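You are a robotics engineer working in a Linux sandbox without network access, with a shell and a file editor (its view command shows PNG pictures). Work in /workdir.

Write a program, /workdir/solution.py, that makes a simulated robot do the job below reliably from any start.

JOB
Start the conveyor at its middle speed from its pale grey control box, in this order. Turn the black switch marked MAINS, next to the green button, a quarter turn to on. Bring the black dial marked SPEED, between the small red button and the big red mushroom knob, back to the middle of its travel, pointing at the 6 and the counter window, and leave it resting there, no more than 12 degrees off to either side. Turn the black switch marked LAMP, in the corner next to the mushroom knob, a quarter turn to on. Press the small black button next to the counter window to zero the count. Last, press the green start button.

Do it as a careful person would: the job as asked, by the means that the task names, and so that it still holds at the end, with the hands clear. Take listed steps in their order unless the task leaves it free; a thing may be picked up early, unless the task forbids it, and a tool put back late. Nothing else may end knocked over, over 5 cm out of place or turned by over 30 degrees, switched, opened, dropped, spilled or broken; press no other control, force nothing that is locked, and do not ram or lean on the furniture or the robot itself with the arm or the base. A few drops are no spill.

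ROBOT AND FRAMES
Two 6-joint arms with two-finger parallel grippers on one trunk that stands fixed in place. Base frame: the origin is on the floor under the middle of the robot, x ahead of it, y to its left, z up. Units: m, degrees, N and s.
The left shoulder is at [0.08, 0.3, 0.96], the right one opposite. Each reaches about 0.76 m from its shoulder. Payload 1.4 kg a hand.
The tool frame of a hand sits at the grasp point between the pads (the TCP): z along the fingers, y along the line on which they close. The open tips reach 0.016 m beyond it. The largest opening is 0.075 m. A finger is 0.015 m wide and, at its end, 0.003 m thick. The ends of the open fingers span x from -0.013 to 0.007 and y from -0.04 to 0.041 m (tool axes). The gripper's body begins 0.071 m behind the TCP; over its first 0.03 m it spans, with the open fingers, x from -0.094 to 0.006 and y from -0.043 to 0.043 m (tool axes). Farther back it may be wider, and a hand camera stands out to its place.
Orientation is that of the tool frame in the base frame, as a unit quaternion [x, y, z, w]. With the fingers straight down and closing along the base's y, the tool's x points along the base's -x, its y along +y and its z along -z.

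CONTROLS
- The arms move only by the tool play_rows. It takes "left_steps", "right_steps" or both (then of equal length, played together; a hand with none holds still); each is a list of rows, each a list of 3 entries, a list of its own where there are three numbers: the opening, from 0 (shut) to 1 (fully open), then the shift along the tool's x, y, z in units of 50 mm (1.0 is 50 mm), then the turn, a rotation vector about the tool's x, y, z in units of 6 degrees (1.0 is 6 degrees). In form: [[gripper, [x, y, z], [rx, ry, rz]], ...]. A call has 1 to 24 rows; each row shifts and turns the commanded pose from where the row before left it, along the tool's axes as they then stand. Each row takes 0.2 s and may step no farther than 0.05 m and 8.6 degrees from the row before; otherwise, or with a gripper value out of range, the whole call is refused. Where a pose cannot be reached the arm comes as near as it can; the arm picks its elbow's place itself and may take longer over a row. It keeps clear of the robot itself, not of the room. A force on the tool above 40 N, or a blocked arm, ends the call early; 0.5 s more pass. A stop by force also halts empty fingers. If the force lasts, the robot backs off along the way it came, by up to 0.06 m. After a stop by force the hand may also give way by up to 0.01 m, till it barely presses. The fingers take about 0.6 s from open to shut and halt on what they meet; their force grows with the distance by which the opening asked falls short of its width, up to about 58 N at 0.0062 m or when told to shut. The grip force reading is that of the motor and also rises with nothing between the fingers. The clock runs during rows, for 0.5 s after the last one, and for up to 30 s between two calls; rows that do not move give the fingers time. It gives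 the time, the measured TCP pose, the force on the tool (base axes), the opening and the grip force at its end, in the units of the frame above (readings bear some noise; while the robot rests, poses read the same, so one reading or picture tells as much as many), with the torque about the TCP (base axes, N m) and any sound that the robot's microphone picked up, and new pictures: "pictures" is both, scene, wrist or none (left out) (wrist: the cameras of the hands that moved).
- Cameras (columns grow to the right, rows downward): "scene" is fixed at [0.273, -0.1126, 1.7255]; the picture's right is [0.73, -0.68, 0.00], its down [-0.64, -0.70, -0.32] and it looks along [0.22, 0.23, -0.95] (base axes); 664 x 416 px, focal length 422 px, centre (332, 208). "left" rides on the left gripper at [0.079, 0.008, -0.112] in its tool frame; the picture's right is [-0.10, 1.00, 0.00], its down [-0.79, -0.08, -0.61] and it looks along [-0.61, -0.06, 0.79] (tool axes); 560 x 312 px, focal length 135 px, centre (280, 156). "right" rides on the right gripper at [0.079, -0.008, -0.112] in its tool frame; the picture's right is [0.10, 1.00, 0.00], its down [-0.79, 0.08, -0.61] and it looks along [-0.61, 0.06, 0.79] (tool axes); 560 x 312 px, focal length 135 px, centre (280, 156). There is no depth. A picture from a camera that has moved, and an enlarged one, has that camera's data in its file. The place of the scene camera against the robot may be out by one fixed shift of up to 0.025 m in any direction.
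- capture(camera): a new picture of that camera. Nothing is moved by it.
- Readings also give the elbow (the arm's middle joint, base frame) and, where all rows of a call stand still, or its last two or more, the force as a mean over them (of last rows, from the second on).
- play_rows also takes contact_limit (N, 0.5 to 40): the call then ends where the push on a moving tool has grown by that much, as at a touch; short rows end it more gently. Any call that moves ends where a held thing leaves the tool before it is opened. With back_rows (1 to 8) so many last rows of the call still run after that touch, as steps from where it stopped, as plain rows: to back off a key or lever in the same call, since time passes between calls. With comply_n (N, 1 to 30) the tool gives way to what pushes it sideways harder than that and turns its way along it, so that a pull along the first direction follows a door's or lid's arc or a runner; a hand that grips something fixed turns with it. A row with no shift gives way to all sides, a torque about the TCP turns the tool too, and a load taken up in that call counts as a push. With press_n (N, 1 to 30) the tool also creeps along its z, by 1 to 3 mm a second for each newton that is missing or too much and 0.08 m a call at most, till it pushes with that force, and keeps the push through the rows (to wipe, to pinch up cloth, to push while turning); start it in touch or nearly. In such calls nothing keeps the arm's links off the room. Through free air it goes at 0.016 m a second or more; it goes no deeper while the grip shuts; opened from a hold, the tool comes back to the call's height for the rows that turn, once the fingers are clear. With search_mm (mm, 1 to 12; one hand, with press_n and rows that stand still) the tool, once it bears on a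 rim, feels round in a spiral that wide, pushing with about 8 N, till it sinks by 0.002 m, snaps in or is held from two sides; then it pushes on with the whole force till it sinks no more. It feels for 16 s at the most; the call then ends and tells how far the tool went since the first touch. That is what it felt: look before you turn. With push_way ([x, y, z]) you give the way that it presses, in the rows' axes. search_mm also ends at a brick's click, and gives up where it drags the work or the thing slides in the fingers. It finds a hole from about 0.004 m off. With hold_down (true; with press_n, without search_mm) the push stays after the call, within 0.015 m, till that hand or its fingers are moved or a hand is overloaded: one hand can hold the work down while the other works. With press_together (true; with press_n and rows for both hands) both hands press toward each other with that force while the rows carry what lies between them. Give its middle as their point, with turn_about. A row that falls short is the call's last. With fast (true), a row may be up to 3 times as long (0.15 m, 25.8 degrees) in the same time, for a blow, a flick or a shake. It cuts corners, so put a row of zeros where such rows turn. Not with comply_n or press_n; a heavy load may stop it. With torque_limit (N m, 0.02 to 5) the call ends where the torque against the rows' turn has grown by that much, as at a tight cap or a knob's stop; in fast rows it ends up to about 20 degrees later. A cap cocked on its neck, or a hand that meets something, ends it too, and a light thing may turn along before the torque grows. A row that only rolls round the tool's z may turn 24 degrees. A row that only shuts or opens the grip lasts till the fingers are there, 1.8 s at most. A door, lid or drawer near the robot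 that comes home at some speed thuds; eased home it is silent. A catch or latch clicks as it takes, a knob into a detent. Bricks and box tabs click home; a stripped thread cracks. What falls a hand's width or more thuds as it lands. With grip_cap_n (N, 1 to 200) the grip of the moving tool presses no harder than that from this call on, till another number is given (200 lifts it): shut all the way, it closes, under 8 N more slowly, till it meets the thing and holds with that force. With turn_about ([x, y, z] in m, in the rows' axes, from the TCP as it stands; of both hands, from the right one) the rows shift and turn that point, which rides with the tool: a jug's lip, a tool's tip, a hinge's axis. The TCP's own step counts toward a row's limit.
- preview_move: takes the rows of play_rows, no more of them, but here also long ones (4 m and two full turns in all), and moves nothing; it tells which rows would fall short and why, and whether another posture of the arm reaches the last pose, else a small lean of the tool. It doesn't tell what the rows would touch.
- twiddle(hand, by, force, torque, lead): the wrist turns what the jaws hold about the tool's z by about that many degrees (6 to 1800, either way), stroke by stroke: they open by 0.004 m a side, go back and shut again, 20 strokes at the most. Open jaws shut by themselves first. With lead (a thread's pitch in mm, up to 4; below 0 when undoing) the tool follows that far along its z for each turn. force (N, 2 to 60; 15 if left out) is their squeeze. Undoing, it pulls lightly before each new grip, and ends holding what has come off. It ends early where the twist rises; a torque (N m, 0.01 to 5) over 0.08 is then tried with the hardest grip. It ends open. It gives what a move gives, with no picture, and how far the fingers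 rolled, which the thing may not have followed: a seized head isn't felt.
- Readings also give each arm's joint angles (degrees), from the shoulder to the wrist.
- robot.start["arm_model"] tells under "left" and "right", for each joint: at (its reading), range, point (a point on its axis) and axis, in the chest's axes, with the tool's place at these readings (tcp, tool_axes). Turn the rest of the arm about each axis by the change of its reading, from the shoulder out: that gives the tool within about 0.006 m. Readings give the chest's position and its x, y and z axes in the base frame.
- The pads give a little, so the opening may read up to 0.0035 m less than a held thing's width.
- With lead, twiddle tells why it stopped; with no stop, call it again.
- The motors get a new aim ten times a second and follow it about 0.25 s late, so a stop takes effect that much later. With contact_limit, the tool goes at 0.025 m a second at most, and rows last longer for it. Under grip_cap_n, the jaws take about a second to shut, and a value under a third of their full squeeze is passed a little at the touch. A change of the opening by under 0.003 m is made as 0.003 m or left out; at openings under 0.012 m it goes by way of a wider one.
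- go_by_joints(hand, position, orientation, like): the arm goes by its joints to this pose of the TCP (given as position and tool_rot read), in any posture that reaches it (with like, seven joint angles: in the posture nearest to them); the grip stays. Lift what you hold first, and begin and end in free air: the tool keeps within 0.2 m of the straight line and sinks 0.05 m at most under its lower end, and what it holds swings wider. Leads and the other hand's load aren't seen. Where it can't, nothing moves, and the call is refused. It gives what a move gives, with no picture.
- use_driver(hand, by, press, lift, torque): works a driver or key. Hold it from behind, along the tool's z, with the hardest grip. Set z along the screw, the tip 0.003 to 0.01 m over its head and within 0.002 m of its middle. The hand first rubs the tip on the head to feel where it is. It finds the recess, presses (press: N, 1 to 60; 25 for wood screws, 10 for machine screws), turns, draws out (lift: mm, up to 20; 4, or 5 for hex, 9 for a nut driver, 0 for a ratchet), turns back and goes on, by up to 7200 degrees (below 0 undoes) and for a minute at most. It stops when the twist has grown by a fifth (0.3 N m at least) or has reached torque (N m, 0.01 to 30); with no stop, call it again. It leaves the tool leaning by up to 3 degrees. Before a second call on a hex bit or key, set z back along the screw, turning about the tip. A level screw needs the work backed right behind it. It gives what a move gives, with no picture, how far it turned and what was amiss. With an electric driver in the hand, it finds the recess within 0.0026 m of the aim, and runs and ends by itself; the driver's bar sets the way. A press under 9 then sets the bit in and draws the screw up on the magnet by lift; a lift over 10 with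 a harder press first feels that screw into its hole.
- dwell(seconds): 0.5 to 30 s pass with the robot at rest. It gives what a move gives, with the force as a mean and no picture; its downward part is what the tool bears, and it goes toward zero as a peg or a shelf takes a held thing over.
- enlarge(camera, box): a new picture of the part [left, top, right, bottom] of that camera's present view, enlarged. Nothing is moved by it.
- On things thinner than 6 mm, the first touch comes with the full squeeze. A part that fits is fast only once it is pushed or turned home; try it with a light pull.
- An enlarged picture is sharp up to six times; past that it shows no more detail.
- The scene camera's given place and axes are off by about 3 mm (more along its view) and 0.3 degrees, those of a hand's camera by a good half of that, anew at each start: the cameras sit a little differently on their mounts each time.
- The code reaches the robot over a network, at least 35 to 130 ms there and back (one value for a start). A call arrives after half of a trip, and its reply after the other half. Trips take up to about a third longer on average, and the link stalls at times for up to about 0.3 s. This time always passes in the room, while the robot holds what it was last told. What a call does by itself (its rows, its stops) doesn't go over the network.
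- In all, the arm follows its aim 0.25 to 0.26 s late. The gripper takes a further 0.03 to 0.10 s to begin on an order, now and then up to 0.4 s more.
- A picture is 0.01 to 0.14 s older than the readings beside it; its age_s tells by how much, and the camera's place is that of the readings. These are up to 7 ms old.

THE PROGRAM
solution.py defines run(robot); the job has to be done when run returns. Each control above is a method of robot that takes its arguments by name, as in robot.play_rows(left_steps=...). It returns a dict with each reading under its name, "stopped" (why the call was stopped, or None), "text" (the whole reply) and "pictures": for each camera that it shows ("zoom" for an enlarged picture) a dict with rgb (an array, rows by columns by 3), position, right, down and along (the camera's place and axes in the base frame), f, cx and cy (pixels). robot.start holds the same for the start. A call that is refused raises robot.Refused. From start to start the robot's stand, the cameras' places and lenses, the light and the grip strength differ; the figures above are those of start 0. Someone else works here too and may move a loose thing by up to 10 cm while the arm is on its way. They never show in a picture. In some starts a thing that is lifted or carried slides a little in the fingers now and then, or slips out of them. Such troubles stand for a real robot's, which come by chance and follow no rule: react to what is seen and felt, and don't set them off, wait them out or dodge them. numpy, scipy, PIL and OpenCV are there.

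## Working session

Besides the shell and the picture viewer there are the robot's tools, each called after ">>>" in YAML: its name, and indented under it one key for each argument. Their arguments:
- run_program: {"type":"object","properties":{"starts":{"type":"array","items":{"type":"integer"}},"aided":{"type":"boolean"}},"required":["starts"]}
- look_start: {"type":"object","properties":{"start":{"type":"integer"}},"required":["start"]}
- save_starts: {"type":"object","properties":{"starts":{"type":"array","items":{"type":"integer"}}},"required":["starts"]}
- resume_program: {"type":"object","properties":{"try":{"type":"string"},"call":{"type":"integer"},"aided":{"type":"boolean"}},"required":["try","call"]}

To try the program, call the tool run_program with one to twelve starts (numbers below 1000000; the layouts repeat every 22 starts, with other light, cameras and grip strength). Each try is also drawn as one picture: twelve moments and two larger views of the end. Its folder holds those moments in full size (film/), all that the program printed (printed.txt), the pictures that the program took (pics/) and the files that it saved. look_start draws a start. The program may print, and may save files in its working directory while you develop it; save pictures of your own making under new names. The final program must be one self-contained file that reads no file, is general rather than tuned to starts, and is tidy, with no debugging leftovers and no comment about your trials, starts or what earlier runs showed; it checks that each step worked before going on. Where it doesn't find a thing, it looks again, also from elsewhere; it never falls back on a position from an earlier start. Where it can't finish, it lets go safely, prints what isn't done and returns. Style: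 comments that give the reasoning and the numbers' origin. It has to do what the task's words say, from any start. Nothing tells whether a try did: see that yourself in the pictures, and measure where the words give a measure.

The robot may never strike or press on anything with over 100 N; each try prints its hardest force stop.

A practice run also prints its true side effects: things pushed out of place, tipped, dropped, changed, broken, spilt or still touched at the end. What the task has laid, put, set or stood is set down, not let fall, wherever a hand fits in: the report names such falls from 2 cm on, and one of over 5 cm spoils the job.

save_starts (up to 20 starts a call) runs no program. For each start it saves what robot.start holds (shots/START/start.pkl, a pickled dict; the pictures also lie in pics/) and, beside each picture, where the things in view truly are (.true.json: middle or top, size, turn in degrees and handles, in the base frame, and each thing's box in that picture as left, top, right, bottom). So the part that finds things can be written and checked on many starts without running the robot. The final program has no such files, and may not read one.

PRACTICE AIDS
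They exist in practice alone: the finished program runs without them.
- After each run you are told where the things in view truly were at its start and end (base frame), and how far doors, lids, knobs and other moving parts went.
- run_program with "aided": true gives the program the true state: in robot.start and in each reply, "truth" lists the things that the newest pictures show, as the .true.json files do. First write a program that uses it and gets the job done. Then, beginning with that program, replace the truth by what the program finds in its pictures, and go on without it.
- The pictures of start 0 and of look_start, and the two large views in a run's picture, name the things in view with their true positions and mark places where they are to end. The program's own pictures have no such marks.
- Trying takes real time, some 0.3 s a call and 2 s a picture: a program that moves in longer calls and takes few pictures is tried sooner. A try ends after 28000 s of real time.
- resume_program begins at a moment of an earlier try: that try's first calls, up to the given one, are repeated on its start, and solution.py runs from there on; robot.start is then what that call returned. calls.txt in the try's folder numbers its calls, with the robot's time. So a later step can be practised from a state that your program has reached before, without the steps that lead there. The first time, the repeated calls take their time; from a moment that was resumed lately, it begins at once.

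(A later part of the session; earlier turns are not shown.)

```bash
cd /workdir && sed -n 1,420p solution.py
```

```text
"""Start the conveyor from its control box: MAINS on, SPEED to 6, LAMP on, ZERO, START.

The arm's readings are several millimetres and degrees out, which is too much for
16 mm buttons. So the hand's camera finds its own place from the print on the
box's face, and every approach is corrected by that. The box lies near the end of
the arm's reach, where the fingers cannot stand upright: they lean as little as the
reach allows, pinch a knob's bar and roll it round.

Lengths are in metres, except in the box's frame and where MM is written; angles
are in degrees.
"""
import itertools
from collections import namedtuple
from functools import lru_cache

import cv2
import numpy as np
from PIL import Image, ImageDraw, ImageFont
from scipy.optimize import least_squares
from scipy.spatial.transform import Rotation

MM = 0.001
UP = np.array([0.0, 0.0, 1.0])

# ------------------------------------------------------------------ the box
# A drawing of the face in mm, measured on enlarged pictures of it. The origin is on
# the face under MAINS; x runs down the print, y along the row of buttons, z up.
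# Where the box stands and how its knobs are set is found anew in every run.

# Each printed word: its text, the x and y of its middle, its height and width.
PRINT = [
    ("BELT", -87.0, -1.1, 10.3, 37.0), ("DRIVE", -87.1, 43.7, 10.5, 44.2),
    ("JUGS", -86.6, 101.5, 7.8, 29.1), ("3-9", -69.5, -13.8, 7.9, 14.8),
    ("m/min", -69.6, 10.9, 7.7, 27.1), ("120 W", -69.7, 46.1, 7.7, 29.8),
    ("0", -31.5, -0.2, 13.0, 8.5), ("1", -0.2, 27.4, 10.9, 4.8),
    ("3", 18.3, 136.4, 11.1, 7.7), ("6", -26.6, 161.9, 11.3, 7.2),
    ("9", 18.1, 187.7, 11.1, 7.3), ("ZERO", -39.4, 197.8, 7.8, 29.1),
    ("LAMP", -33.5, 241.5, 8.4, 30.5), ("MAINS", 38.1, -0.1, 10.0, 42.5),
    ("START", 38.0, 60.2, 9.7, 43.0), ("STOP", 37.8, 108.3, 11.4, 42.2),
    ("SPEED", 37.8, 162.4, 9.2, 43.7), ("EMERGENCY", 37.6, 228.6, 6.8, 60.4),
]
CORNERS = [(-100, -32), (-100, 266), (46, -32), (46, 266)]
MIDDLE = (-27, 117)
BARE_SPOTS = [(-50, -15), (-45, 25), (-55, 85), (-30, 100), (-25, 135), (22, 30),
              (20, 84), (-90, 150), (-90, 195), (-25, 195)]

# A knob's angle counts clockwise from pointing up the print, at the 0 or the 6.
# A switch is on at its stop, so the hand turns a little past that and the wrist gives.
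Knob = namedtuple("Knob", "name at travel goal overturn")
MAINS = Knob("MAINS switch", (0, 0), (0, 90), 90, 4)
SPEED = Knob("SPEED dial", (0, 162), (-110, 110), 0, 0)
LAMP = Knob("LAMP switch", (-66, 241.7), (0, 90), 90, 4)
TOLERANCE = 5  # of the 12 degrees allowed; the rest is for errors in reading a pointer
Button = namedtuple("Button", "name at radius")
ZERO = Button("ZERO button", (-63, 198), 8)
START = Button("START button", (0, 60), 12)
STOP_AT, MUSHROOM_AT, PILOT_AT = (0, 108), (1.5, 228), (-39, 60)

# Heights over the face. A knob is a bar, 33 by 9 mm, on a disc 7 mm high.
BUTTON_TOP, DISC_TOP, BAR_TOP, MUSHROOM_TOP = 10, 7, 25, 32
TRAVEL_HEIGHT = 80  # over the mushroom knob even with the arm's sag and errors

# ----------------------------------------------------------------- the hand
TIP = np.array([0, 0, 16]) * MM  # middle of the fingers' ends, in the tool frame
TIP_HALF_WIDTH = 5               # mm along the tool's x: the end is a flat chisel
# The corner of a fingertip that the hand's camera sees highest; y is counted
# outward from the pad.
TIP_CORNER = np.array([4.5, 1.9, 16]) * MM
STRADDLE = 0.35     # 26 mm open: 8 mm of room on each side of a bar
PINCH_FORCE = 20    # N: turns a knob, yet lets the leaning pads pivot on the bar
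TORQUE_LIMIT = 0.5  # N m: the knobs turn with about 0.12, so this is a stop


class Setback(Exception):
    """A step went wrong; the message tells what was seen."""


# ----------------------------------------------------------------- geometry
def rotation(vector):
    return Rotation.from_rotvec(vector).as_matrix()


def wrap(angle):
    return (angle + 180) % 360 - 180


class Pose:
    """A rigid frame. Calling it carries points from this frame into its parent."""

    def __init__(self, axes, origin):
        self.axes, self.origin = np.asarray(axes, float), np.asarray(origin, float)

    @classmethod
    def from_rows(cls, rows, origin):
        """From three rounded axes, made square to each other again."""
        return cls(Rotation.from_matrix(np.transpose(rows)).as_matrix(), origin)

    def __call__(self, points):
        return np.asarray(points) @ self.axes.T + self.origin

    def __matmul__(self, other):
        return Pose(self.axes @ other.axes, self(other.origin))

    @property
    def inverse(self):
        return Pose(self.axes.T, -self.axes.T @ self.origin)

    @property
    def yaw(self):
        """Heading of this frame's y (a hand's closing line) from the parent's y."""
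        return np.degrees(np.arctan2(-self.axes[0, 1], self.axes[1, 1]))

    @property
    def angle(self):
        return np.degrees(Rotation.from_matrix(self.axes).magnitude())


def on_box(box, xy, height=0):
    """Base-frame place of points that are given in mm on the box's drawing."""
    xy = np.asarray(xy, float)
    return box(np.concatenate([xy, np.full_like(xy[..., :1], height)], -1) * MM)


# ------------------------------------------------------------------- seeing
class Picture:
    def __init__(self, shot):
        self.rgb = np.asarray(shot["rgb"], np.float32)
        self.grey = cv2.cvtColor(self.rgb, cv2.COLOR_RGB2GRAY)
        self.size = np.array(self.grey.shape[::-1])
        self.pose = Pose.from_rows([shot["right"], shot["down"], shot["along"]], shot["position"])
        self.f = shot["f"]
        self.centre = np.array([shot["cx"], shot["cy"]]) - 0.5  # as an array index

    def pixel(self, points):
        local = self.pose.inverse(points)
        return self.centre + self.f * local[..., :2] / np.maximum(local[..., 2:], 1e-4)

    def ray(self, pixel):
        way = (pixel - self.centre) / self.f @ self.pose.axes.T[:2] + self.pose.axes[:, 2]
        return way / np.linalg.norm(way, axis=-1, keepdims=True)

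    def shows(self, points):
        pixel = self.pixel(points)
        return np.all((pixel >= 0) & (pixel <= self.size - 1), -1)

    def sample(self, points, image=None):
        pixel = np.clip(self.pixel(points), 0, self.size - 1).astype(np.float32)
        flat = pixel.reshape(len(pixel), -1, 2)
        values = cv2.remap(self.grey if image is None else image, flat, None, cv2.INTER_LINEAR)
        return values.reshape(pixel.shape[:-1])

    def window(self, points):
        """The part of this picture that holds the points, for enlarging."""
        pixel = self.pixel(points)
        low = np.clip(pixel.min(0), 0, self.size - 24)
        high = np.clip(pixel.max(0), low + 24, self.size)
        return [int(v) for v in (*low, *high)]


def colour_spots(picture, channel, strength):
    """Rays to the compact spots in which one colour channel stands out."""
    others = np.delete(picture.rgb, channel, -1).max(-1)
    excess = (picture.rgb[..., channel] - others) / (picture.rgb.sum(-1) + 30)
    _, _, stats, middles = cv2.connectedComponentsWithStats((excess > strength).astype(np.uint8))
    width, height, area = stats[:, 2:].T
    compact = (area >= 12) & (area > 0.45 * width * height) & (np.maximum(width, height) < 110)
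    largest = sorted(np.flatnonzero(compact), key=lambda i: -area[i])[:25]
    return [picture.ray(middles[i]) for i in largest]


def guess_boxes(picture):
    """Rough poses of the box from its coloured buttons, the likeliest first.

    The box lies level, so the rays to two buttons and the known distance between
    them give its place, height and heading. A right guess finds the bare face pale
    and every control, black or coloured, dark in at least one channel.
    """
    # Excess colour: about 0.45 on the red buttons against 0.17 on a brown floor,
    # and 0.28 on the green button against 0.07 on the green bench.
    reds, greens = colour_spots(picture, 0, 0.24), colour_spots(picture, 1, 0.14)
    pairs = [(g, r, START.at, BUTTON_TOP) for g in greens for r in reds]
    pairs += [(m, r, MUSHROOM_AT, MUSHROOM_TOP) for m, r in itertools.permutations(reds, 2)]
    eye, paleness = picture.pose.origin, picture.rgb.min(-1)
    levels = np.arange(0.55, min(1.1, eye[2] - 0.05), 0.002)  # any bench's height
    controls = [MAINS.at, SPEED.at, LAMP.at, ZERO.at, START.at, STOP_AT, MUSHROOM_AT]
    guesses = []
    for other_ray, stop_ray, other_at, other_top in pairs:
        if max(other_ray[2], stop_ray[2]) > -0.1:
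            continue
        stop = eye + np.outer(levels + BUTTON_TOP * MM - eye[2], stop_ray / stop_ray[2])
        other = eye + np.outer(levels + other_top * MM - eye[2], other_ray / other_ray[2])
        seen, drawn = (other - stop)[:, :2] / MM, np.subtract(other_at, STOP_AT)
        miss = np.abs(np.linalg.norm(seen, axis=1) - np.linalg.norm(drawn))
        i = miss.argmin()
        if miss[i] > 2:
            continue
        axes = rotation(UP * (np.arctan2(*seen[i, ::-1]) - np.arctan2(*drawn[::-1])))
        box = Pose(axes, stop[i] - axes @ [*STOP_AT, BUTTON_TOP] * MM)
        bare, dark = on_box(box, BARE_SPOTS), on_box(box, controls, BUTTON_TOP)
        contrast = (picture.sample(bare, paleness) * picture.shows(bare)).mean()
        contrast -= picture.sample(dark, paleness)[picture.shows(dark)].mean()
        if contrast > 15:
            guesses.append((contrast, box))
    return [box for _, box in sorted(guesses, key=lambda guess: -guess[0])[:3]]


CELL = 0.5  # mm a pixel, in the straightened views of the face


@lru_cache(None)
def lettering(text, height, width):
    """A word in Pillow's built-in sans serif, stretched to its size on the face."""
    sheet = Image.new("L", (1000, 200))
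    ImageDraw.Draw(sheet).text((20, 20), text, 255, ImageFont.load_default(120), stroke_width=2)
    ink = np.array(sheet.crop(sheet.getbbox()), np.float32)
    size = round(width / CELL), round(height / CELL)
    return np.pad(cv2.resize(ink, size, interpolation=cv2.INTER_AREA), 4)


def find_word(picture, box, word, reach):
    """The ray to a printed word, sought within reach (mm) of where box puts it."""
    text, x, y, height, width = word
    spots = on_box(box, [(x, y), (x + 1, y), (x, y + 1)])
    pixels = picture.pixel(spots)
    pixels_per_mm = (pixels[1:] - pixels[0]).T
    if not picture.shows(spots[0]) or np.linalg.norm(pixels_per_mm, -2) < 0.3:
        return None
    # Blur the lettering as much as the slanting view blurs the print.
    blur = np.hypot(0.5, 0.7 * np.linalg.norm(np.linalg.inv(pixels_per_mm), axis=1)) / CELL
    model = cv2.GaussianBlur(lettering(text, height, width), (0, 0), blur[1], sigmaY=blur[0],
                             borderType=cv2.BORDER_CONSTANT)
    n = int(reach / CELL)
    shape = np.array(model.shape) + 2 * n
    cells = np.moveaxis(np.indices(shape), 0, -1) - (shape - 1) / 2
    patch = cv2.GaussianBlur(picture.sample(on_box(box, (x, y) + cells * CELL)), (0, 0), 1)
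    # Ink is what is thin and darker than its surroundings: that drops knobs, fingers
    # and glare. A little grain keeps blank, overexposed areas from scoring.
    paint = cv2.morphologyEx(patch, cv2.MORPH_CLOSE, np.ones((13, 13)))
    grain = np.random.default_rng(0).normal(0, 0.005, patch.shape).astype(np.float32)
    score = cv2.matchTemplate(1 - (patch + 5) / (paint + 5) + grain, model, cv2.TM_CCOEFF_NORMED)
    i, j = np.unravel_index(score.argmax(), score.shape)
    if score[i, j] < 0.6 or not (0 < i < 2 * n and 0 < j < 2 * n):  # in full view: 0.9
        return None
    before, after = score[[i - 1, i], [j, j - 1]], score[[i + 1, i], [j, j + 1]]
    vertex = 0.5 * (before - after) / (before + after - 2 * score[i, j] - 1e-9)
    return on_box(box, (x, y) + ((i - n, j - n) + vertex) * CELL) - picture.pose.origin


def fit_box(eye, rays, marks, prior, start, focus, tolerance):
    """The box's pose in which the rays from eye meet their marks (x, y in mm).

    Returns the pose, how many marks agree with it, and its uncertainty at focus.
    The six unknowns shift the prior pose and turn it about focus, in units of what
    the readings may be out by, so the prior settles what the marks leave open.
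    """
    slack = np.repeat([0.02, np.radians(5)], 3)
    noise = 0.3  # mm: how well a word is placed

    def moved(change):
        shift, turn = np.split(change * slack, 2)
        return Pose(rotation(turn), focus + shift) @ Pose(np.eye(3), -focus) @ prior

    def misses(change):
        box = moved(change)
        local, ways = box.inverse(eye), rays @ box.axes
        return (local - ways * local[2] / ways[:, 2:])[:, :2] / MM - marks

    def linearised(change):
        miss = misses(change)
        return miss, np.stack([misses(change + d) - miss for d in 1e-4 * np.eye(6)], -1) / 1e-4

    so_far = start @ prior.inverse
    change = np.r_[so_far(focus) - focus, Rotation.from_matrix(so_far.axes).as_rotvec()] / slack
    miss, slope = linearised(change)
    # Any three words fix a pose; the three that most others agree with win.
    trios = np.array(list(itertools.combinations(range(len(marks)), 3)))
    a, b = slope[trios].reshape(-1, 6, 6) / noise, miss[trios].reshape(-1, 6, 1) / noise
    at = a.transpose(0, 2, 1)
    steps = -np.linalg.solve(at @ a + np.eye(6), at @ b + change[:, None])[..., 0]
    off = np.linalg.norm(miss + np.einsum("nij,kj->kni", slope, steps), axis=-1) / tolerance
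    cost = (np.minimum(off, 1) ** 2).sum(1) + 0.03 * ((change + steps) ** 2).sum(1)
    weight = agree = off[cost.argmin()] < 1
    for _ in range(6):
        row_weight = np.repeat(weight, 2) / noise
        a = slope.reshape(-1, 6) * row_weight[:, None]
        normal = a.T @ a + np.eye(6)
        change = change - np.linalg.solve(normal, a.T @ (miss.ravel() * row_weight) + change)
        miss, slope = linearised(change)
        weight = agree / np.hypot(1, np.linalg.norm(miss, axis=1) / (2 * noise))
    doubt = slack[0] * np.sqrt(np.trace(np.linalg.inv(normal)[:3, :3]))
    return moved(change), np.sum(np.linalg.norm(miss, axis=1) < 4 * noise), doubt


def locate_box(picture, prior, focus):
    """The box's pose from its print, sought coarse to fine from prior; or None."""
    box, eye = prior, picture.pose.origin
    for reach in (30, 10, 3):
        found = [(find_word(picture, box, word, reach), word[1:3]) for word in PRINT]
        found = [pair for pair in found if pair[0] is not None]
        if len(found) < 4:
            return None
        rays, marks = map(np.array, zip(*found))
        box, agreeing, doubt = fit_box(eye, rays, marks, prior, box, focus, 1 + reach / 10)
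    # Five words leave four numbers to spare, too many to agree by chance.
    return box if agreeing >= 5 and doubt < 0.012 * np.linalg.norm(focus - eye) else None


def pointer_angle(picture, box, knob):
    """The angle of the white line on a knob's bar, or None if it isn't plain.

    The line is 2 mm wide and runs from 1.5 to 13.5 mm off the axis. Each angle is
    scored by how much brighter the line is than the brighter of its two flanks,
    allowing it to lie up to 1.5 mm to a side.
    """
    angles = np.arange(knob.travel[0] - 20, knob.travel[1] + 21)
    a = np.radians(angles)[:, None, None, None]
    along, across = np.meshgrid(np.linspace(3, 12, 19), np.linspace(-3.75, 3.75, 31))
    spots = (along[..., None] * np.concatenate([-np.cos(a), np.sin(a)], -1)
             + across[..., None] * np.concatenate([np.sin(a), np.cos(a)], -1))
    grey = picture.sample(on_box(box, knob.at + spots, BAR_TOP))
    # Rows lie 0.25 mm apart: three of them make the line, 2.25 mm from either flank.
    line = (grey[:, 7:-11] + grey[:, 9:-9] + grey[:, 11:-7]) / 3
    contrast = (line - np.maximum(grey[:, :-18], grey[:, 18:])).mean(-1).max(-1)
    # White on black gives 100 grey levels and more, a gleam on the bar's edge some 30.
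    return float(angles[contrast.argmax()]) if contrast.max() > 50 else None


def pilot_is_lit(picture, box):
    """Unlit, the pilot lamp is half as bright as the face around it; lit, as bright."""
    ring = np.array([(np.cos(a), np.sin(a)) for a in np.arange(0, 2 * np.pi, 0.5)])
    lamp = np.median(picture.sample(on_box(box, PILOT_AT + 3 * ring, 3)))
    face = np.median(picture.sample(on_box(box, PILOT_AT + 15 * ring)))
    return lamp > 0.75 * face


def fingertip_pixel(picture, without, expected):
    """The top of the dark finger that is in picture, but not in without, near expected."""
    half = int(0.07 * picture.f)  # 10 mm at the fingertips' distance
    corner = picture.pixel(expected).round() - half
    pixels = corner + np.indices((2 * half, 3 * half)).T
    # The hand sags a little as the fingers move, so compare the same spots of the
    # background, some 0.2 m away, and forgive it two pixels.
    spots = picture.pose.origin + 0.2 * picture.ray(pixels)
    background = without.sample(spots, cv2.erode(without.grey, np.ones((5, 5))))
    darker = cv2.GaussianBlur(background / (picture.sample(spots) + 20), (0, 0), 1)
    finger = darker > max(1.15, np.sqrt(np.percentile(darker, 90)))
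    count, labels, stats, _ = cv2.connectedComponentsWithStats(finger.astype(np.uint8))
    if count < 2:
        return None
    rows, columns = np.nonzero(labels == 1 + stats[1:, 4].argmax())
    cap = rows <= rows.min() + half / 10  # its last millimetre
    return corner + (columns[cap].mean(), rows.min())


# ------------------------------------------------------------------- moving
class Arm:
    """One arm, moved by the place of its fingertips and the yaw of its closing line."""

    JOINTS = [0, 1, 3, 4, 5, 6]  # the third of the seven readings is no joint
    ROLL_RANGE = 108             # the last joint's 118 degrees, less a margin

    def __init__(self, robot, side):
        self.robot, self.side = robot, side
        model = robot.start["arm_model"][side]
        chest = Pose.from_rows(robot.start["chest axes"], robot.start["chest position"])
        self.rest_joints = np.array(model["at"])[self.JOINTS]
        self.rest = chest @ Pose.from_rows(model["tool_axes"], model["tcp"])
        self.pivots = chest(np.array(model["point"])[self.JOINTS])
        axes = np.array(model["axis"])[self.JOINTS] @ chest.axes.T
        self.axes = axes / np.linalg.norm(axes, axis=1, keepdims=True)
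        self.command = self.rest_joints  # rows are steps from the commanded pose
        self.opening, self.clicks = 1.0, 0
        self.read(robot.start)

    def read(self, reply):
        self.joints = np.array(reply[f"{self.side}_joint angles"])[self.JOINTS]
        self.tool = Pose(Rotation.from_quat(reply[f"{self.side}_tool_rot"]).as_matrix(),
                         reply[f"{self.side}_position"])
        self.width = reply[f"{self.side}_gripper_width"]
        self.clicks += "click" in str(reply.get("heard"))

    def pose_at(self, joints):
        pose = Pose(np.eye(3), np.zeros(3))
        turns = rotation(self.axes * np.radians(joints - self.rest_joints)[:, None])
        for turn, pivot in zip(turns, self.pivots):
            pose = pose @ Pose(turn, pivot - turn @ pivot)
        return pose @ self.rest

    @property
    def aim(self):
        return self.pose_at(self.command)

    def bearing(self, point):
        """The hand's yaw at this point with the last joint in its middle."""
        x, y, _ = point - self.pivots[0]
        return np.degrees(np.arctan2(y, x))

    def joints_for(self, tip, yaw, seed):
        """The posture for this fingertip place and yaw in which the fingers lean least.

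        A lean across the pads counts more, as it sets them askew on a bar. The elbow
        stays 30 degrees short of straight, where small steps would swing it widely,
        and the wrist's pitch 12 degrees short of its end.
        """
        def costs(joints):
            tool = self.pose_at(joints)
            lean_along, lean_across = np.degrees(np.arcsin(tool.axes[2, :2]))
            return [*(5 * (tool(TIP) - tip) / MM), 5 * wrap(tool.yaw - yaw),
                    lean_along / 15, lean_across / 10,
                    np.logaddexp(0, (44 - joints[2]) / 2), np.logaddexp(0, (joints[3] - 76) / 2)]

        joints = least_squares(costs, seed, method="lm", xtol=1e-6).x
        tool = self.pose_at(joints)
        # Leaning by over 55 degrees, the hand's camera would come down onto the box.
        if np.linalg.norm(tool(TIP) - tip) > 2 * MM or -tool.axes[2, 2] < np.cos(np.radians(55)):
            raise Setback(f"{np.round(tip, 3)} is out of the {self.side} arm's reach")
        return joints

    def play(self, path, **options):
        """Send the arm through these postures. Returns why it was stopped, or None."""
```

```bash
cd /workdir && sed -n 420,800p solution.py
```

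```text
        """Send the arm through these postures. Returns why it was stopped, or None."""
        for first in range(0, len(path), 24):
            part, last, rows = path[first:first + 24], self.aim, []
            for pose in map(self.pose_at, part):
                step, last = last.inverse @ pose, pose
                turn = Rotation.from_matrix(step.axes).as_rotvec(degrees=True)
                rows.append([self.opening, (step.origin / 0.05).tolist(), (turn / 6).tolist()])
            reply = self.robot.play_rows(**{f"{self.side}_steps": rows}, **options)
            self.read(reply)
            if reply["stopped"] or "out of reach" in reply["text"]:
                self.command = self.joints  # a stop resets the command to the measured pose
                return reply["stopped"] or "out of reach"
            self.command = part[-1]
        return None

    def line_to(self, tip, yaw, stride):
        """Postures along a straight line of the fingertips, one for each row."""
        tip_now, yaw_now = self.aim(TIP), self.aim.yaw
        way, turn = tip - tip_now, wrap(yaw) - yaw_now
        count = int(max(np.linalg.norm(way) / stride, abs(turn) / 4.5)) + 1
        path = [self.command]
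        for share in np.arange(1, count + 1) / count:
            joints = self.joints_for(tip_now + share * way, yaw_now + share * turn, path[-1])
            # A row may turn by 8.6 degrees at most, the change of lean included.
            rows = int((self.pose_at(path[-1]).inverse @ self.pose_at(joints)).angle / 7) + 1
            path.extend(np.linspace(path[-1], joints, rows + 1)[1:])
        return path[1:]

    def move(self, tip, yaw, stride=0.02):
        stopped = self.play(self.line_to(tip, yaw, stride))
        if stopped:
            raise Setback(f"the arm was stopped: {stopped}")

    def shift(self, by, yaw=0):
        """A slow step from the present command, so the arm's lag behind it is kept."""
        self.move(self.aim(TIP) + by, self.aim.yaw + yaw, stride=0.008)

    def roll(self, by):
        """Turn the pinched knob about the upright through the fingertips.

        Returns whether it went all the way, rather than to a stop.
        """
        path = self.line_to(self.aim(TIP), self.aim.yaw + by, stride=0.008)
        return self.play(path, torque_limit=TORQUE_LIMIT) is None

    def set_fingers(self, opening):
        """Open or shut in place; two more rows cover a late start of up to 0.4 s."""
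        self.opening = opening
        self.play([self.command] * 3, grip_cap_n=PINCH_FORCE)


# ------------------------------------------------------------------ the job
class Job:
    TRIES = 4

    def __init__(self, robot):
        self.robot = robot
        self.arms = [Arm(robot, "left"), Arm(robot, "right")]
        self.box = None        # the box's pose, as it seems from the hand's latest fix
        self.fixed_at = None   # the tool's pose at that fix
        self.picture = None    # the hand camera's latest picture
        self.mount_error = np.zeros(3)

    # Looking
    def enlarge(self, camera, window):
        reply = self.robot.enlarge(camera=camera, box=window)
        self.arm.clicks += "click" in str(reply.get("heard"))
        picture = Picture(reply["pictures"]["zoom"])
        if camera == self.arm.side:
            picture.pose.origin = picture.pose.origin - self.arm.tool.axes @ self.mount_error
        return picture

    def close_up(self, points):
        """An enlarged picture of these points from the working hand's camera."""
        whole = Picture(self.robot.start["pictures"][self.arm.side])
        whole.pose = self.arm.tool @ self.arm.rest.inverse @ whole.pose
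        return self.enlarge(self.arm.side, whole.window(points))

    def look(self):
        """Fix the hand's place against the box. Returns whether that worked."""
        width, height = Picture(self.robot.start["pictures"][self.arm.side]).size
        # The hand itself fills the picture's lower third; its far sides show the room.
        window = [int(v) for v in (0.2 * width, 0.03 * height, 0.8 * width, 0.635 * height)]
        self.picture = self.enlarge(self.arm.side, window)
        for prior in [self.box] + guess_boxes(self.picture):
            box = locate_box(self.picture, prior, self.arm.tool(TIP))
            if box is not None:
                self.box, self.fixed_at = box, self.arm.tool
                return True
        return False

    def hand_on_box(self):
        """Look, and give the fingertips' place (mm) and the hand's yaw on the box.

        The readings' error changes only with posture, so where the fingers hide the
        print, a fix from nearly the same posture still serves.
        """
        if not self.look():
            since = self.fixed_at.inverse @ self.arm.tool
            if since.angle > 20 or np.linalg.norm(since.origin) > 0.1:
                raise Setback("the hand's camera can't make out the print")
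        hand = self.box.inverse @ self.arm.tool
        return hand(TIP) / MM, hand.yaw

    def spot_box(self, shots):
        """The box's pose from any of these cameras' pictures, or None."""
        for camera, shot in shots.items():
            whole = Picture(shot)
            for guess in guess_boxes(whole):
                picture = self.enlarge(camera, whole.window(on_box(guess, CORNERS)))
                box = locate_box(picture, guess, on_box(guess, MIDDLE))
                if box is not None:
                    return box
        return None

    def find_box(self):
        """Find the box and take the arm whose shoulder is nearer to it.

        If no camera shows it at first, the left hand rises and turns on the spot,
        which gives its camera new views and uncovers others for the scene camera.
        """
        self.box = self.spot_box(self.robot.start["pictures"])
        for back, yaw in ((0, -45), (0.08, 0), (0.08, -90), (0.08, 45)):
            if self.box is None:
                self.arm.move(self.arm.rest(TIP) + [-back, 0, 0.08], yaw)
                self.box = self.spot_box({name: self.robot.capture(camera=name)["pictures"][name]
                                          for name in ("scene", self.arm.side)})
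        if self.box is None:
            raise Setback("no camera shows the control box")
        middle = on_box(self.box, MIDDLE)
        self.arm = min(self.arms, key=lambda arm: np.linalg.norm(middle - arm.pivots[0]))

    def measure_mount(self):
        """Measure how far the hand's camera sits from its given place, by the fingertips.

        The two open tips and the shut pair are three known points; a picture of each
        state is the background for the other. Returns whether the three rays agree.
        """
        arm, corners, views = self.arm, [], []
        span = [TIP + np.array([x, y, 0]) * MM for x in (-20, 20) for y in (-50, 50)]
        for opening, sides in ((1.0, (-1, 1)), (0.0, (0,))):
            arm.set_fingers(opening)
            views.append((self.close_up(arm.tool(span)), arm.tool))
            corner = TIP_CORNER + (0, arm.width / 2, 0)
            corners.append([corner * (1, side, 1) for side in sides])
        rows, gaps = [], []
        for (picture, tool), (without, _), points in zip(views, views[::-1], corners):
            for corner in points:
                pixel = fingertip_pixel(picture, without, tool(corner))
                if pixel is None:
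                    return False
                way = picture.ray(pixel) @ tool.axes
                rows.append(np.eye(3) - np.outer(way, way))
                gaps.append(rows[-1] @ (tool.inverse(picture.pose.origin) - corner))
        rows, gaps = np.vstack(rows), np.concatenate(gaps)
        error = np.linalg.lstsq(rows, gaps, rcond=None)[0]
        # The mount is good to a few millimetres, so 10 would be a wrong measurement.
        if np.abs(rows @ error - gaps).max() > 0.7 * MM or np.linalg.norm(error) > 10 * MM:
            return False
        self.mount_error = error
        return True

    def survey(self):
        """Take a first fix with the hand's camera, and measure that camera's mount.

        Until then the box may be 25 mm from where it seems, so the hand keeps high.
        Each stand puts another background behind the fingertips, the plain bench
        first. If they stand out from none, the given mount has to do.
        """
        measured = False
        for offset in ((-10, 40), (15, 70), (-50, 0)):
            tip = on_box(self.box, np.add(MIDDLE, offset), TRAVEL_HEIGHT + 35)
            self.arm.move(tip, self.arm.bearing(tip))
            measured = measured or self.measure_mount()
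            if self.look() and measured:
                return
        if self.fixed_at is None:
            raise Setback("the hand's camera can't make out the print")

    # Getting about
    def rise(self):
        """Lift the fingertips straight up to the height for travelling."""
        below = TRAVEL_HEIGHT * MM - self.box.inverse(self.arm.aim(TIP))[2]
        if below > 5 * MM:
            self.arm.move(self.arm.aim(TIP) + UP * below, self.arm.aim.yaw, stride=0.012)

    def travel(self, xy, yaw, opening):
        """Go over a point of the face; yaw is counted from the box's."""
        self.rise()
        self.arm.opening = opening
        self.arm.move(on_box(self.box, xy, TRAVEL_HEIGHT), self.box.yaw + yaw)

    def descend(self, xy, yaw, hover, height):
        """Centre the fingertips over xy at hover, then lower them to height.

        Friction lets the shoulder trail its command by about 8 mm, whichever way it
        last went. Correcting only while going down keeps that lag the same, so each
        step comes out as asked. Returns where the fingertips are in the end.
        """
        arm = self.arm
        arm.move(on_box(self.box, xy, hover + 10), self.box.yaw + yaw)
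        place, yaw_now = self.hand_on_box()
        for level in (hover, hover - 2, hover - 4):
            arm.shift(on_box(self.box, xy, level) - arm.tool(TIP), wrap(yaw - yaw_now))
            place, yaw_now = self.hand_on_box()
            if np.linalg.norm(place[:2] - xy) < 3:  # the joints stick by about as much
                break
        arm.shift(on_box(self.box, xy, height) - arm.tool(TIP), wrap(yaw - yaw_now))
        return self.hand_on_box()[0]

    def let_go(self):
        """Free the fingers from whatever they hold and lift them clear of the controls."""
        if self.arm.opening == 0 and self.arm.width > 4 * MM:
            self.arm.set_fingers(STRADDLE)
        self.rise()

    # Knobs
    def stroke(self, knob, angle, goal):
        """The hand's yaws on the box at the start and end of a turn from angle to goal.

        A bar can be pinched either way round; the way that lets the wrist do most of
        the turn is taken, and whatever is left waits for another stroke.
        """
        middle = wrap(self.arm.bearing(on_box(self.box, knob.at)) - self.box.yaw)
        low, high = middle - Arm.ROLL_RANGE, middle + Arm.ROLL_RANGE
        strokes = [(flip - angle, float(np.clip(flip - goal, low, high)))
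                   for flip in (0, 180, -180, 360, -360) if low <= flip - angle <= high]
        return max(strokes, key=lambda yaws: round(abs(yaws[1] - yaws[0])))

    def read_knob(self, knob, expected):
        """Read a knob's angle, looking along its bar if it stands as expected.

        The hand stands a quarter of the way to the middle of the face, which brings
        plenty of print into view. Failing that, it looks from other sides.
        """
        stand = knob.at + 0.25 * np.subtract(MIDDLE, knob.at)
        around = knob.at + 25 * np.array([(-1, -1), (-1, 1), (1, -1), (1, 1)])
        for view in (expected, 45, 10, 80):
            self.travel(stand, self.stroke(knob, view, view)[0], STRADDLE)
            if self.look():
                picture = self.close_up(on_box(self.box, around, BAR_TOP))
                angle = pointer_angle(picture, self.box, knob)
                if angle is not None:
                    return angle
        raise Setback(f"the pointer of the {knob.name} can't be made out")

    def twist(self, knob, angle):
        """Pinch the knob's bar, which stands at angle, and roll it toward its goal."""
        arm = self.arm
        first, last = self.stroke(knob, angle, knob.goal + knob.overturn)
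        self.travel(knob.at, first, STRADDLE)
        # The pads meet the bar 5 mm behind their tips. A lean across them lowers one
        # finger, which has to pass over the disc.
        _, across, along = (self.box.axes.T @ arm.aim.axes).T
        target = knob.at + 5 * along[:2]
        height = DISC_TOP + 5 + 10 * abs(across[2])
        place = self.descend(target, first, BAR_TOP + 17, height)
        if abs(place[2] - height) > 2.5:
            arm.shift(UP * (height - place[2]) * MM)
            place = self.hand_on_box()[0]
        # A finger that has landed on the bar stays high, or is pushed aside.
        if place[2] > BAR_TOP - 4 or np.linalg.norm(place[:2] - target) > 7:
            raise Setback(f"the fingertips are at {place.round()} mm, not astride the {knob.name}")
        arm.set_fingers(0.0)
        # The 9 mm bar reads up to 3.5 mm less in soft pads, and more in leaning ones.
        if not 5 * MM < arm.width < 20 * MM:
            raise Setback(f"the fingers shut to {arm.width / MM:.0f} mm on the {knob.name}")
        # The bar follows the pads, so the hand's true yaw tells what is left to turn.
        went_through = arm.roll(wrap(last - self.hand_on_box()[1]))
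        if went_through and not knob.overturn:
            short = wrap(last - self.hand_on_box()[1])
            if abs(short) > 1.5:  # less is lost in the wrist's friction
                arm.roll(short)

    def set_knob(self, knob):
        """Turn a knob till its pointer, read with the fingers clear, shows the goal."""
        angle, trouble = self.read_knob(knob, 45), None  # 45: between off and on
        for _ in range(self.TRIES):
            if abs(angle - knob.goal) <= TOLERANCE:
                break
            try:
                self.twist(knob, angle)
            except Setback as setback:
                trouble = setback
            self.let_go()
            angle = self.read_knob(knob, knob.goal)
        if abs(angle - knob.goal) > TOLERANCE:
            raise Setback(f"the {knob.name} reads {angle:.0f} degrees, not {knob.goal}"
                          + (f" ({trouble})" if trouble else ""))
        return f"reads {angle:.0f} degrees"

    # Buttons
    def push(self, button):
        """Push a button with the shut fingertips. Returns whether it went down.

        The arm is a soft spring of about 0.4 N a millimetre, so the command goes on
        down in 5 mm steps till the button clicks, and four steps more to take it to
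        the end of its travel: 55 mm at most, which is under 20 N.
        """
        arm = self.arm
        yaw = wrap(arm.bearing(on_box(self.box, button.at)) - self.box.yaw)
        self.travel(button.at, yaw, 0.0)
        # The leaning chisel end touches with its lower corner first, so the point
        # halfway to that corner is aimed at the button.
        slant = self.box.axes.T @ arm.aim.axes[:, 0] * TIP_HALF_WIDTH
        corner = slant * -np.sign(slant[2])
        target = button.at - corner[:2] / 2
        place = self.descend(target, yaw, BUTTON_TOP + 22, BUTTON_TOP + 10)
        if np.linalg.norm(place[:2] - target) > button.radius - 3:
            raise Setback(f"the fingertips are at {place.round()} mm, not over the {button.name}")
        clicks, steps_since_click = arm.clicks, 0
        for _ in range(11):
            # The shoulder gives more than the wrist, which would slide the tip outward.
            drift = arm.tool(TIP) - on_box(self.box, target, BUTTON_TOP)
            arm.shift(-np.array([*drift[:2], 5 * MM]))
            steps_since_click += arm.clicks > clicks
            if steps_since_click > 4:
                break
        # A button goes in by 4 mm. Beside it, the fingertip would go down to the face.
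        place = self.hand_on_box()[0] + corner
        on_button = np.linalg.norm(place[:2] - button.at) < button.radius
        return arm.clicks > clicks or (on_button and 2.5 < BUTTON_TOP - place[2] < 7)

    def press(self, button):
        """Push a button till it has worked; for START, the pilot lamp has the last word."""
        for _ in range(self.TRIES):
            try:
                done = self.push(button)
                trouble = f"the {button.name} neither clicked nor went down"
            except Setback as setback:
                done, trouble = False, setback
            self.let_go()
            if button is START and self.look():
                done = pilot_is_lit(self.picture, self.box)
                trouble = "the pilot lamp stays dark"
            if done:
                return "pressed"
        raise Setback(trouble)

    def withdraw(self):
        """Let go, and bring the hands back to where they began."""
        if self.fixed_at is not None:
            self.let_go()
        for arm in self.arms:
            if np.any(arm.command != arm.rest_joints):
                home = arm.rest(TIP)
                arm.opening = 1.0
                arm.move(home + UP * max(0, arm.aim(TIP)[2] - home[2]), arm.rest.yaw)


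def run(robot):
    """Do the steps in their order; one that fails leaves the later ones undone."""
    job = Job(robot)
    steps = [(job.set_knob, MAINS), (job.set_knob, SPEED), (job.set_knob, LAMP),
             (job.press, ZERO), (job.press, START)]
    try:
        job.find_box()
        job.survey()
        while steps:
            action, control = steps[0]
            print(f"{control.name}: {action(control)}")
            steps.pop(0)
    except (Setback, robot.Refused) as problem:
        print(f"Stopped, as {problem}. Not done: {', '.join(c.name for _, c in steps)}.")
    try:
        job.withdraw()
    except (Setback, robot.Refused) as problem:
        print(f"The hand is not back at its resting place, as {problem}.")
```

View /workdir/runs/014_start2201/film.png

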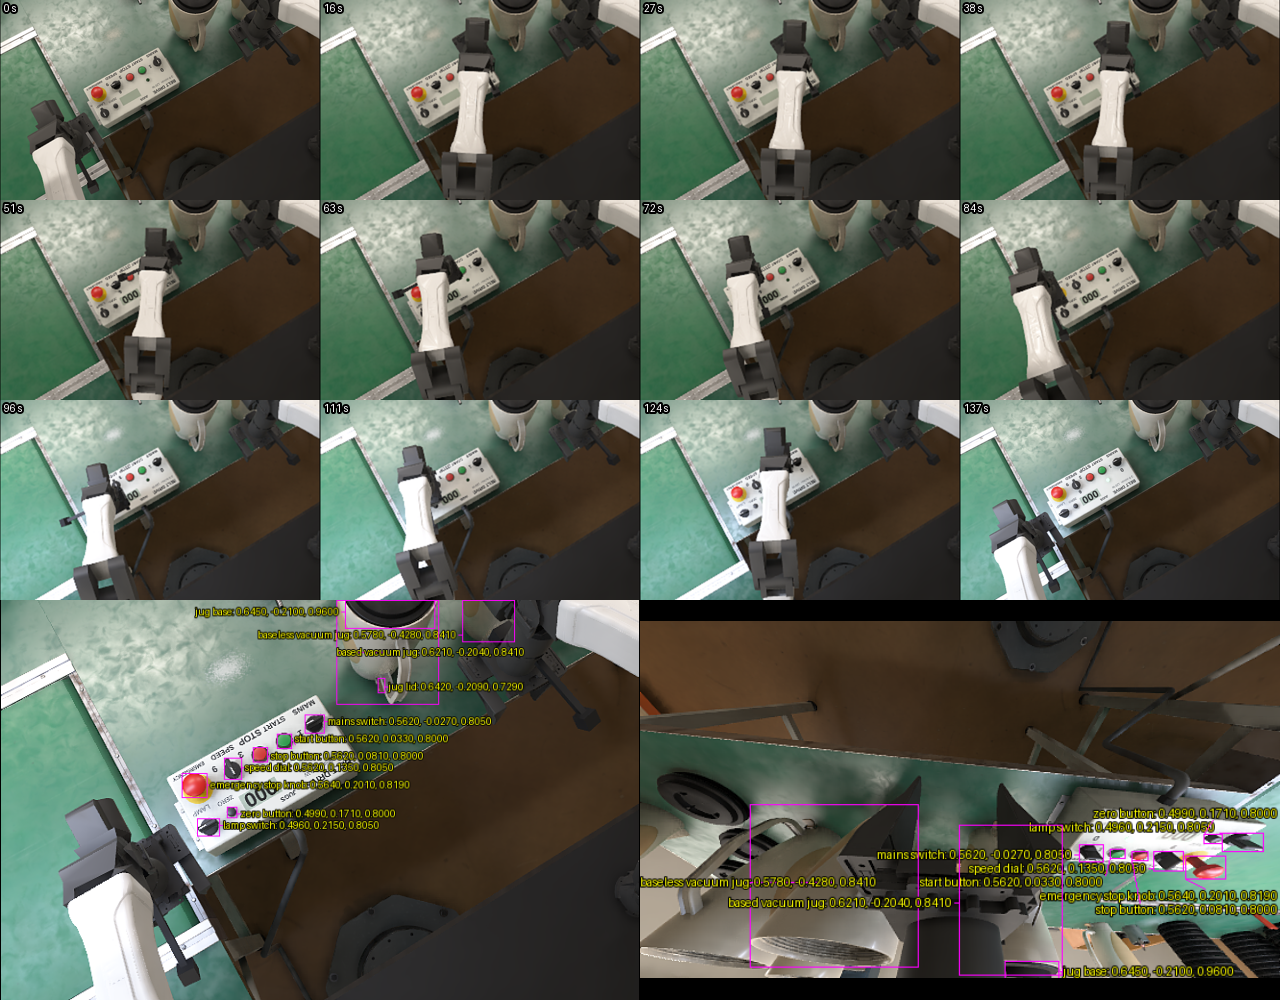

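```bash
cd /workdir && ls runs/014_start2201 runs/014_start2201/pics | head -80; for d in runs/014_start*; do echo "$d $(wc -l < $d/calls.txt) $(tail -1 $d/calls.txt) | $(tr '\n' ';' < $d/printed.txt)"; done; ls dev; sed -n 1,80p dev/harness.py
```

```text
runs/014_start2201:
calls.txt
film
film.png
pics
printed.txt
solution.py

runs/014_start2201/pics:
000_left.json
000_left.png
000_right.json
000_right.png
000_scene.json
000_scene.png
001_zoom.json
001_zoom.png
004_zoom.json
004_zoom.png
007_zoom.json
007_zoom.png
008_zoom.json
008_zoom.png
010_zoom.json
010_zoom.png
011_zoom.json
011_zoom.png
016_zoom.json
016_zoom.png
018_zoom.json
018_zoom.png
020_zoom.json
020_zoom.png
022_zoom.json
022_zoom.png
025_zoom.json
025_zoom.png
031_zoom.json
031_zoom.png
032_zoom.json
032_zoom.png
037_zoom.json
037_zoom.png
039_zoom.json
039_zoom.png
041_zoom.json
041_zoom.png
043_zoom.json
043_zoom.png
045_zoom.json
045_zoom.png
048_zoom.json
048_zoom.png
054_zoom.json
054_zoom.png
055_zoom.json
055_zoom.png
058_zoom.json
058_zoom.png
059_zoom.json
059_zoom.png
062_zoom.json
062_zoom.png
065_zoom.json
065_zoom.png
067_zoom.json
067_zoom.png
069_zoom.json
069_zoom.png
072_zoom.json
072_zoom.png
078_zoom.json
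078_zoom.png
079_zoom.json
079_zoom.png
081_zoom.json
081_zoom.png
082_zoom.json
082_zoom.png
086_zoom.json
runs/014_start1100 101 101 121.0 s play_rows | MAINS switch: reads 89 degrees;SPEED dial: reads 0 degrees;LAMP switch: reads 90 degrees;ZERO button: pressed;START button: pressed;
runs/014_start188013 110 110 123.4 s play_rows | MAINS switch: reads 90 degrees;SPEED dial: reads 0 degrees;LAMP switch: reads 90 degrees;ZERO button: pressed;START button: pressed;
runs/014_start2201 125 125 137.2 s play_rows | MAINS switch: reads 91 degrees;SPEED dial: reads 2 degrees;LAMP switch: reads 90 degrees;ZERO button: pressed;START button: pressed;
runs/014_start299015 100 100 118.0 s play_rows | MAINS switch: reads 90 degrees;SPEED dial: reads 0 degrees;LAMP switch: reads 89 degrees;ZERO button: pressed;START button: pressed;
runs/014_start3302 102 102 112.8 s play_rows | MAINS switch: reads 91 degrees;SPEED dial: reads 1 degrees;LAMP switch: reads 89 degrees;ZERO button: pressed;START button: pressed;
runs/014_start410017 100 100 121.6 s play_rows | MAINS switch: reads 91 degrees;SPEED dial: reads 0 degrees;LAMP switch: reads 89 degrees;ZERO button: pressed;START button: pressed;
runs/014_start44003 105 105 117.0 s play_rows | MAINS switch: reads 91 degrees;SPEED dial: reads 0 degrees;LAMP switch: reads 89 degrees;ZERO button: pressed;START button: pressed;
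runs/014_start522019 103 103 113.3 s play_rows | MAINS switch: reads 89 degrees;SPEED dial: reads 0 degrees;LAMP switch: reads 90 degrees;ZERO button: pressed;START button: pressed;
runs/014_start55004 101 101 117.2 s play_rows | MAINS switch: reads 91 degrees;SPEED dial: reads 0 degrees;LAMP switch: reads 89 degrees;ZERO button: pressed;START button: pressed;
runs/014_start66005 103 103 113.7 s play_rows | MAINS switch: reads 90 degrees;SPEED dial: reads 2 degrees;LAMP switch: reads 90 degrees;ZERO button: pressed;START button: pressed;
runs/014_start733021 104 104 116.9 s play_rows | MAINS switch: reads 90 degrees;SPEED dial: reads -2 degrees;LAMP switch: reads 90 degrees;ZERO button: pressed;START button: pressed;
runs/014_start77011 107 107 126.1 s play_rows | MAINS switch: reads 91 degrees;SPEED dial: reads 1 degrees;LAMP switch: reads 89 degrees;ZERO button: pressed;START button: pressed;
arm.py
exp.py
faults.py
harness.py
kin.py
lv.py
main.py
margins.py
o1.py
o2.py
o3.py
sheet.py
sum.py
t1.py
t2.py
t3.py
t4.py
t5.py
t6.py
t7.py
t8.py
tile.py
tr.py
util.py
vis.py


# ======================= development harness (not part of the final program)
import pickle, time, traceback
_LOG, _TXT = [], []
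def _say(*a):
    _TXT.append(" ".join(str(x) for x in a))
def _r(x, n=1):
    return np.round(np.asarray(x, float), n).tolist()
class _Proxy:
    def __init__(self, robot):
        self._r = robot; self.start = robot.start; self.Refused = robot.Refused
    def __getattr__(self, name):
        f = getattr(self._r, name)
        def g(**k):
            rep = f(**k)
            _LOG.append((name, rep, k))
            if name == "play_rows":
                side = "left" if "left_steps" in k else "right"
                _say(f"   #{len(_LOG)-1} t={rep['time']} rows={len(k[side+'_steps'])} stop={rep['stopped']} F={rep[side+'_ft_force']} T={rep[side+'_ft_torque']} w={rep[side+'_gripper_width']} ff={rep[side+'_finger_force']} heard={rep.get('heard')} q={rep[side+'_joint angles']}")
            else:
                _say(f"   #{len(_LOG)-1} {name} {k} heard={rep.get('heard')}")
            return rep
        return g
def _wrap(owner, name, show):
    f = getattr(owner, name) if not isinstance(owner, dict) else owner[name]
    def g(*a, **k):
        try:
            out = f(*a, **k)
        except Exception as e:
            _say(f"{name} RAISED {e!r}"); raise
        _say(name, show(out, *a, **k)); return out
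    if isinstance(owner, dict): owner[name] = g
    else: setattr(owner, name, g)
def _box(b):
    return None if b is None else (_r(b.origin/MM), _r(Rotation.from_matrix(b.axes).as_rotvec(degrees=True)))
_wrap(globals(), "locate_box", lambda o, *a: _box(o))
_wrap(globals(), "fit_box", lambda o, e, r, *a: f"n={len(r)} agree={o[1]} doubt={o[2]/MM:.2f}")
_wrap(globals(), "pointer_angle", lambda o, *a: o)
_wrap(globals(), "pilot_is_lit", lambda o, *a: o)
_wrap(globals(), "fingertip_pixel", lambda o, p, w, e: (o, p.pixel(e)))
_wrap(Job, "measure_mount", lambda o, s: (o, _r(s.mount_error/MM, 2)))
_wrap(Job, "hand_on_box", lambda o, s: (_r(o[0]), _r(o[1])))
_wrap(Job, "descend", lambda o, s, xy, yaw, hv, h: ("wanted", _r(xy), _r(yaw), _r(h), "got", _r(o)))
_wrap(Job, "push", lambda o, s, b: (b.name, o))
_wrap(Job, "twist", lambda o, s, b, a: (b.name, a))
_wrap(Job, "read_knob", lambda o, s, b, a: (b.name, o))
_wrap(Arm, "roll", lambda o, s, by: (_r(by), o))
_run = run
def run(robot):
    t0 = time.process_time()
    try:
        _run(_Proxy(robot))
    except Exception:
        print(traceback.format_exc())
    finally:
        open("log.txt", "w").write("\n".join(_TXT))
        pickle.dump([("start", robot.start, {})][:0] + _LOG, open("log.pkl", "wb"))
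        pickle.dump(robot.start, open("start.pkl", "wb"))
        print("cpu", round(time.process_time() - t0, 1), "calls", len(_LOG))
```

```bash
cd /workdir && cat dev/tile.py | head -30; python3 - <<'E'
from PIL import Image
ims=[Image.open(f'/workdir/runs/014_start2201/pics/{n:03d}_zoom.png') for n in (18,20,22,25,31,45)]
print([i.size for i in ims])
w=760
ims=[i.resize((w,int(i.size[1]*w/i.size[0]))) for i in ims]
h=max(i.size[1] for i in ims)
s=Image.new('RGB',(2*w,3*h))
for k,i in enumerate(ims): s.paste(i,((k%2)*w,(k//2)*h))
s.save('/tmp/s2201.png')
E
cat dev/main.py dev/harness.py > solution.py
```

```text
import sys,numpy as np,cv2
from PIL import Image
out,cols=sys.argv[1],int(sys.argv[2])
ims=[np.array(Image.open(f).convert('RGB')) for f in sys.argv[3:]]
H=max(i.shape[0] for i in ims);W=max(i.shape[1] for i in ims)
rows=(len(ims)+cols-1)//cols
o=np.zeros((rows*H,cols*W,3),np.uint8)
for k,(i,f) in enumerate(zip(ims,sys.argv[3:])):
    i=i.copy(); cv2.putText(i,'/'.join(f.split('/')[-3::2]),(3,14),0,0.45,(255,255,0),1)
    o[k//cols*H:k//cols*H+i.shape[0],k%cols*W:k%cols*W+i.shape[1]]=i
Image.fromarray(o).save(out)
[(560, 312), (560, 312), (560, 312), (560, 312), (560, 312), (560, 312)]
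```

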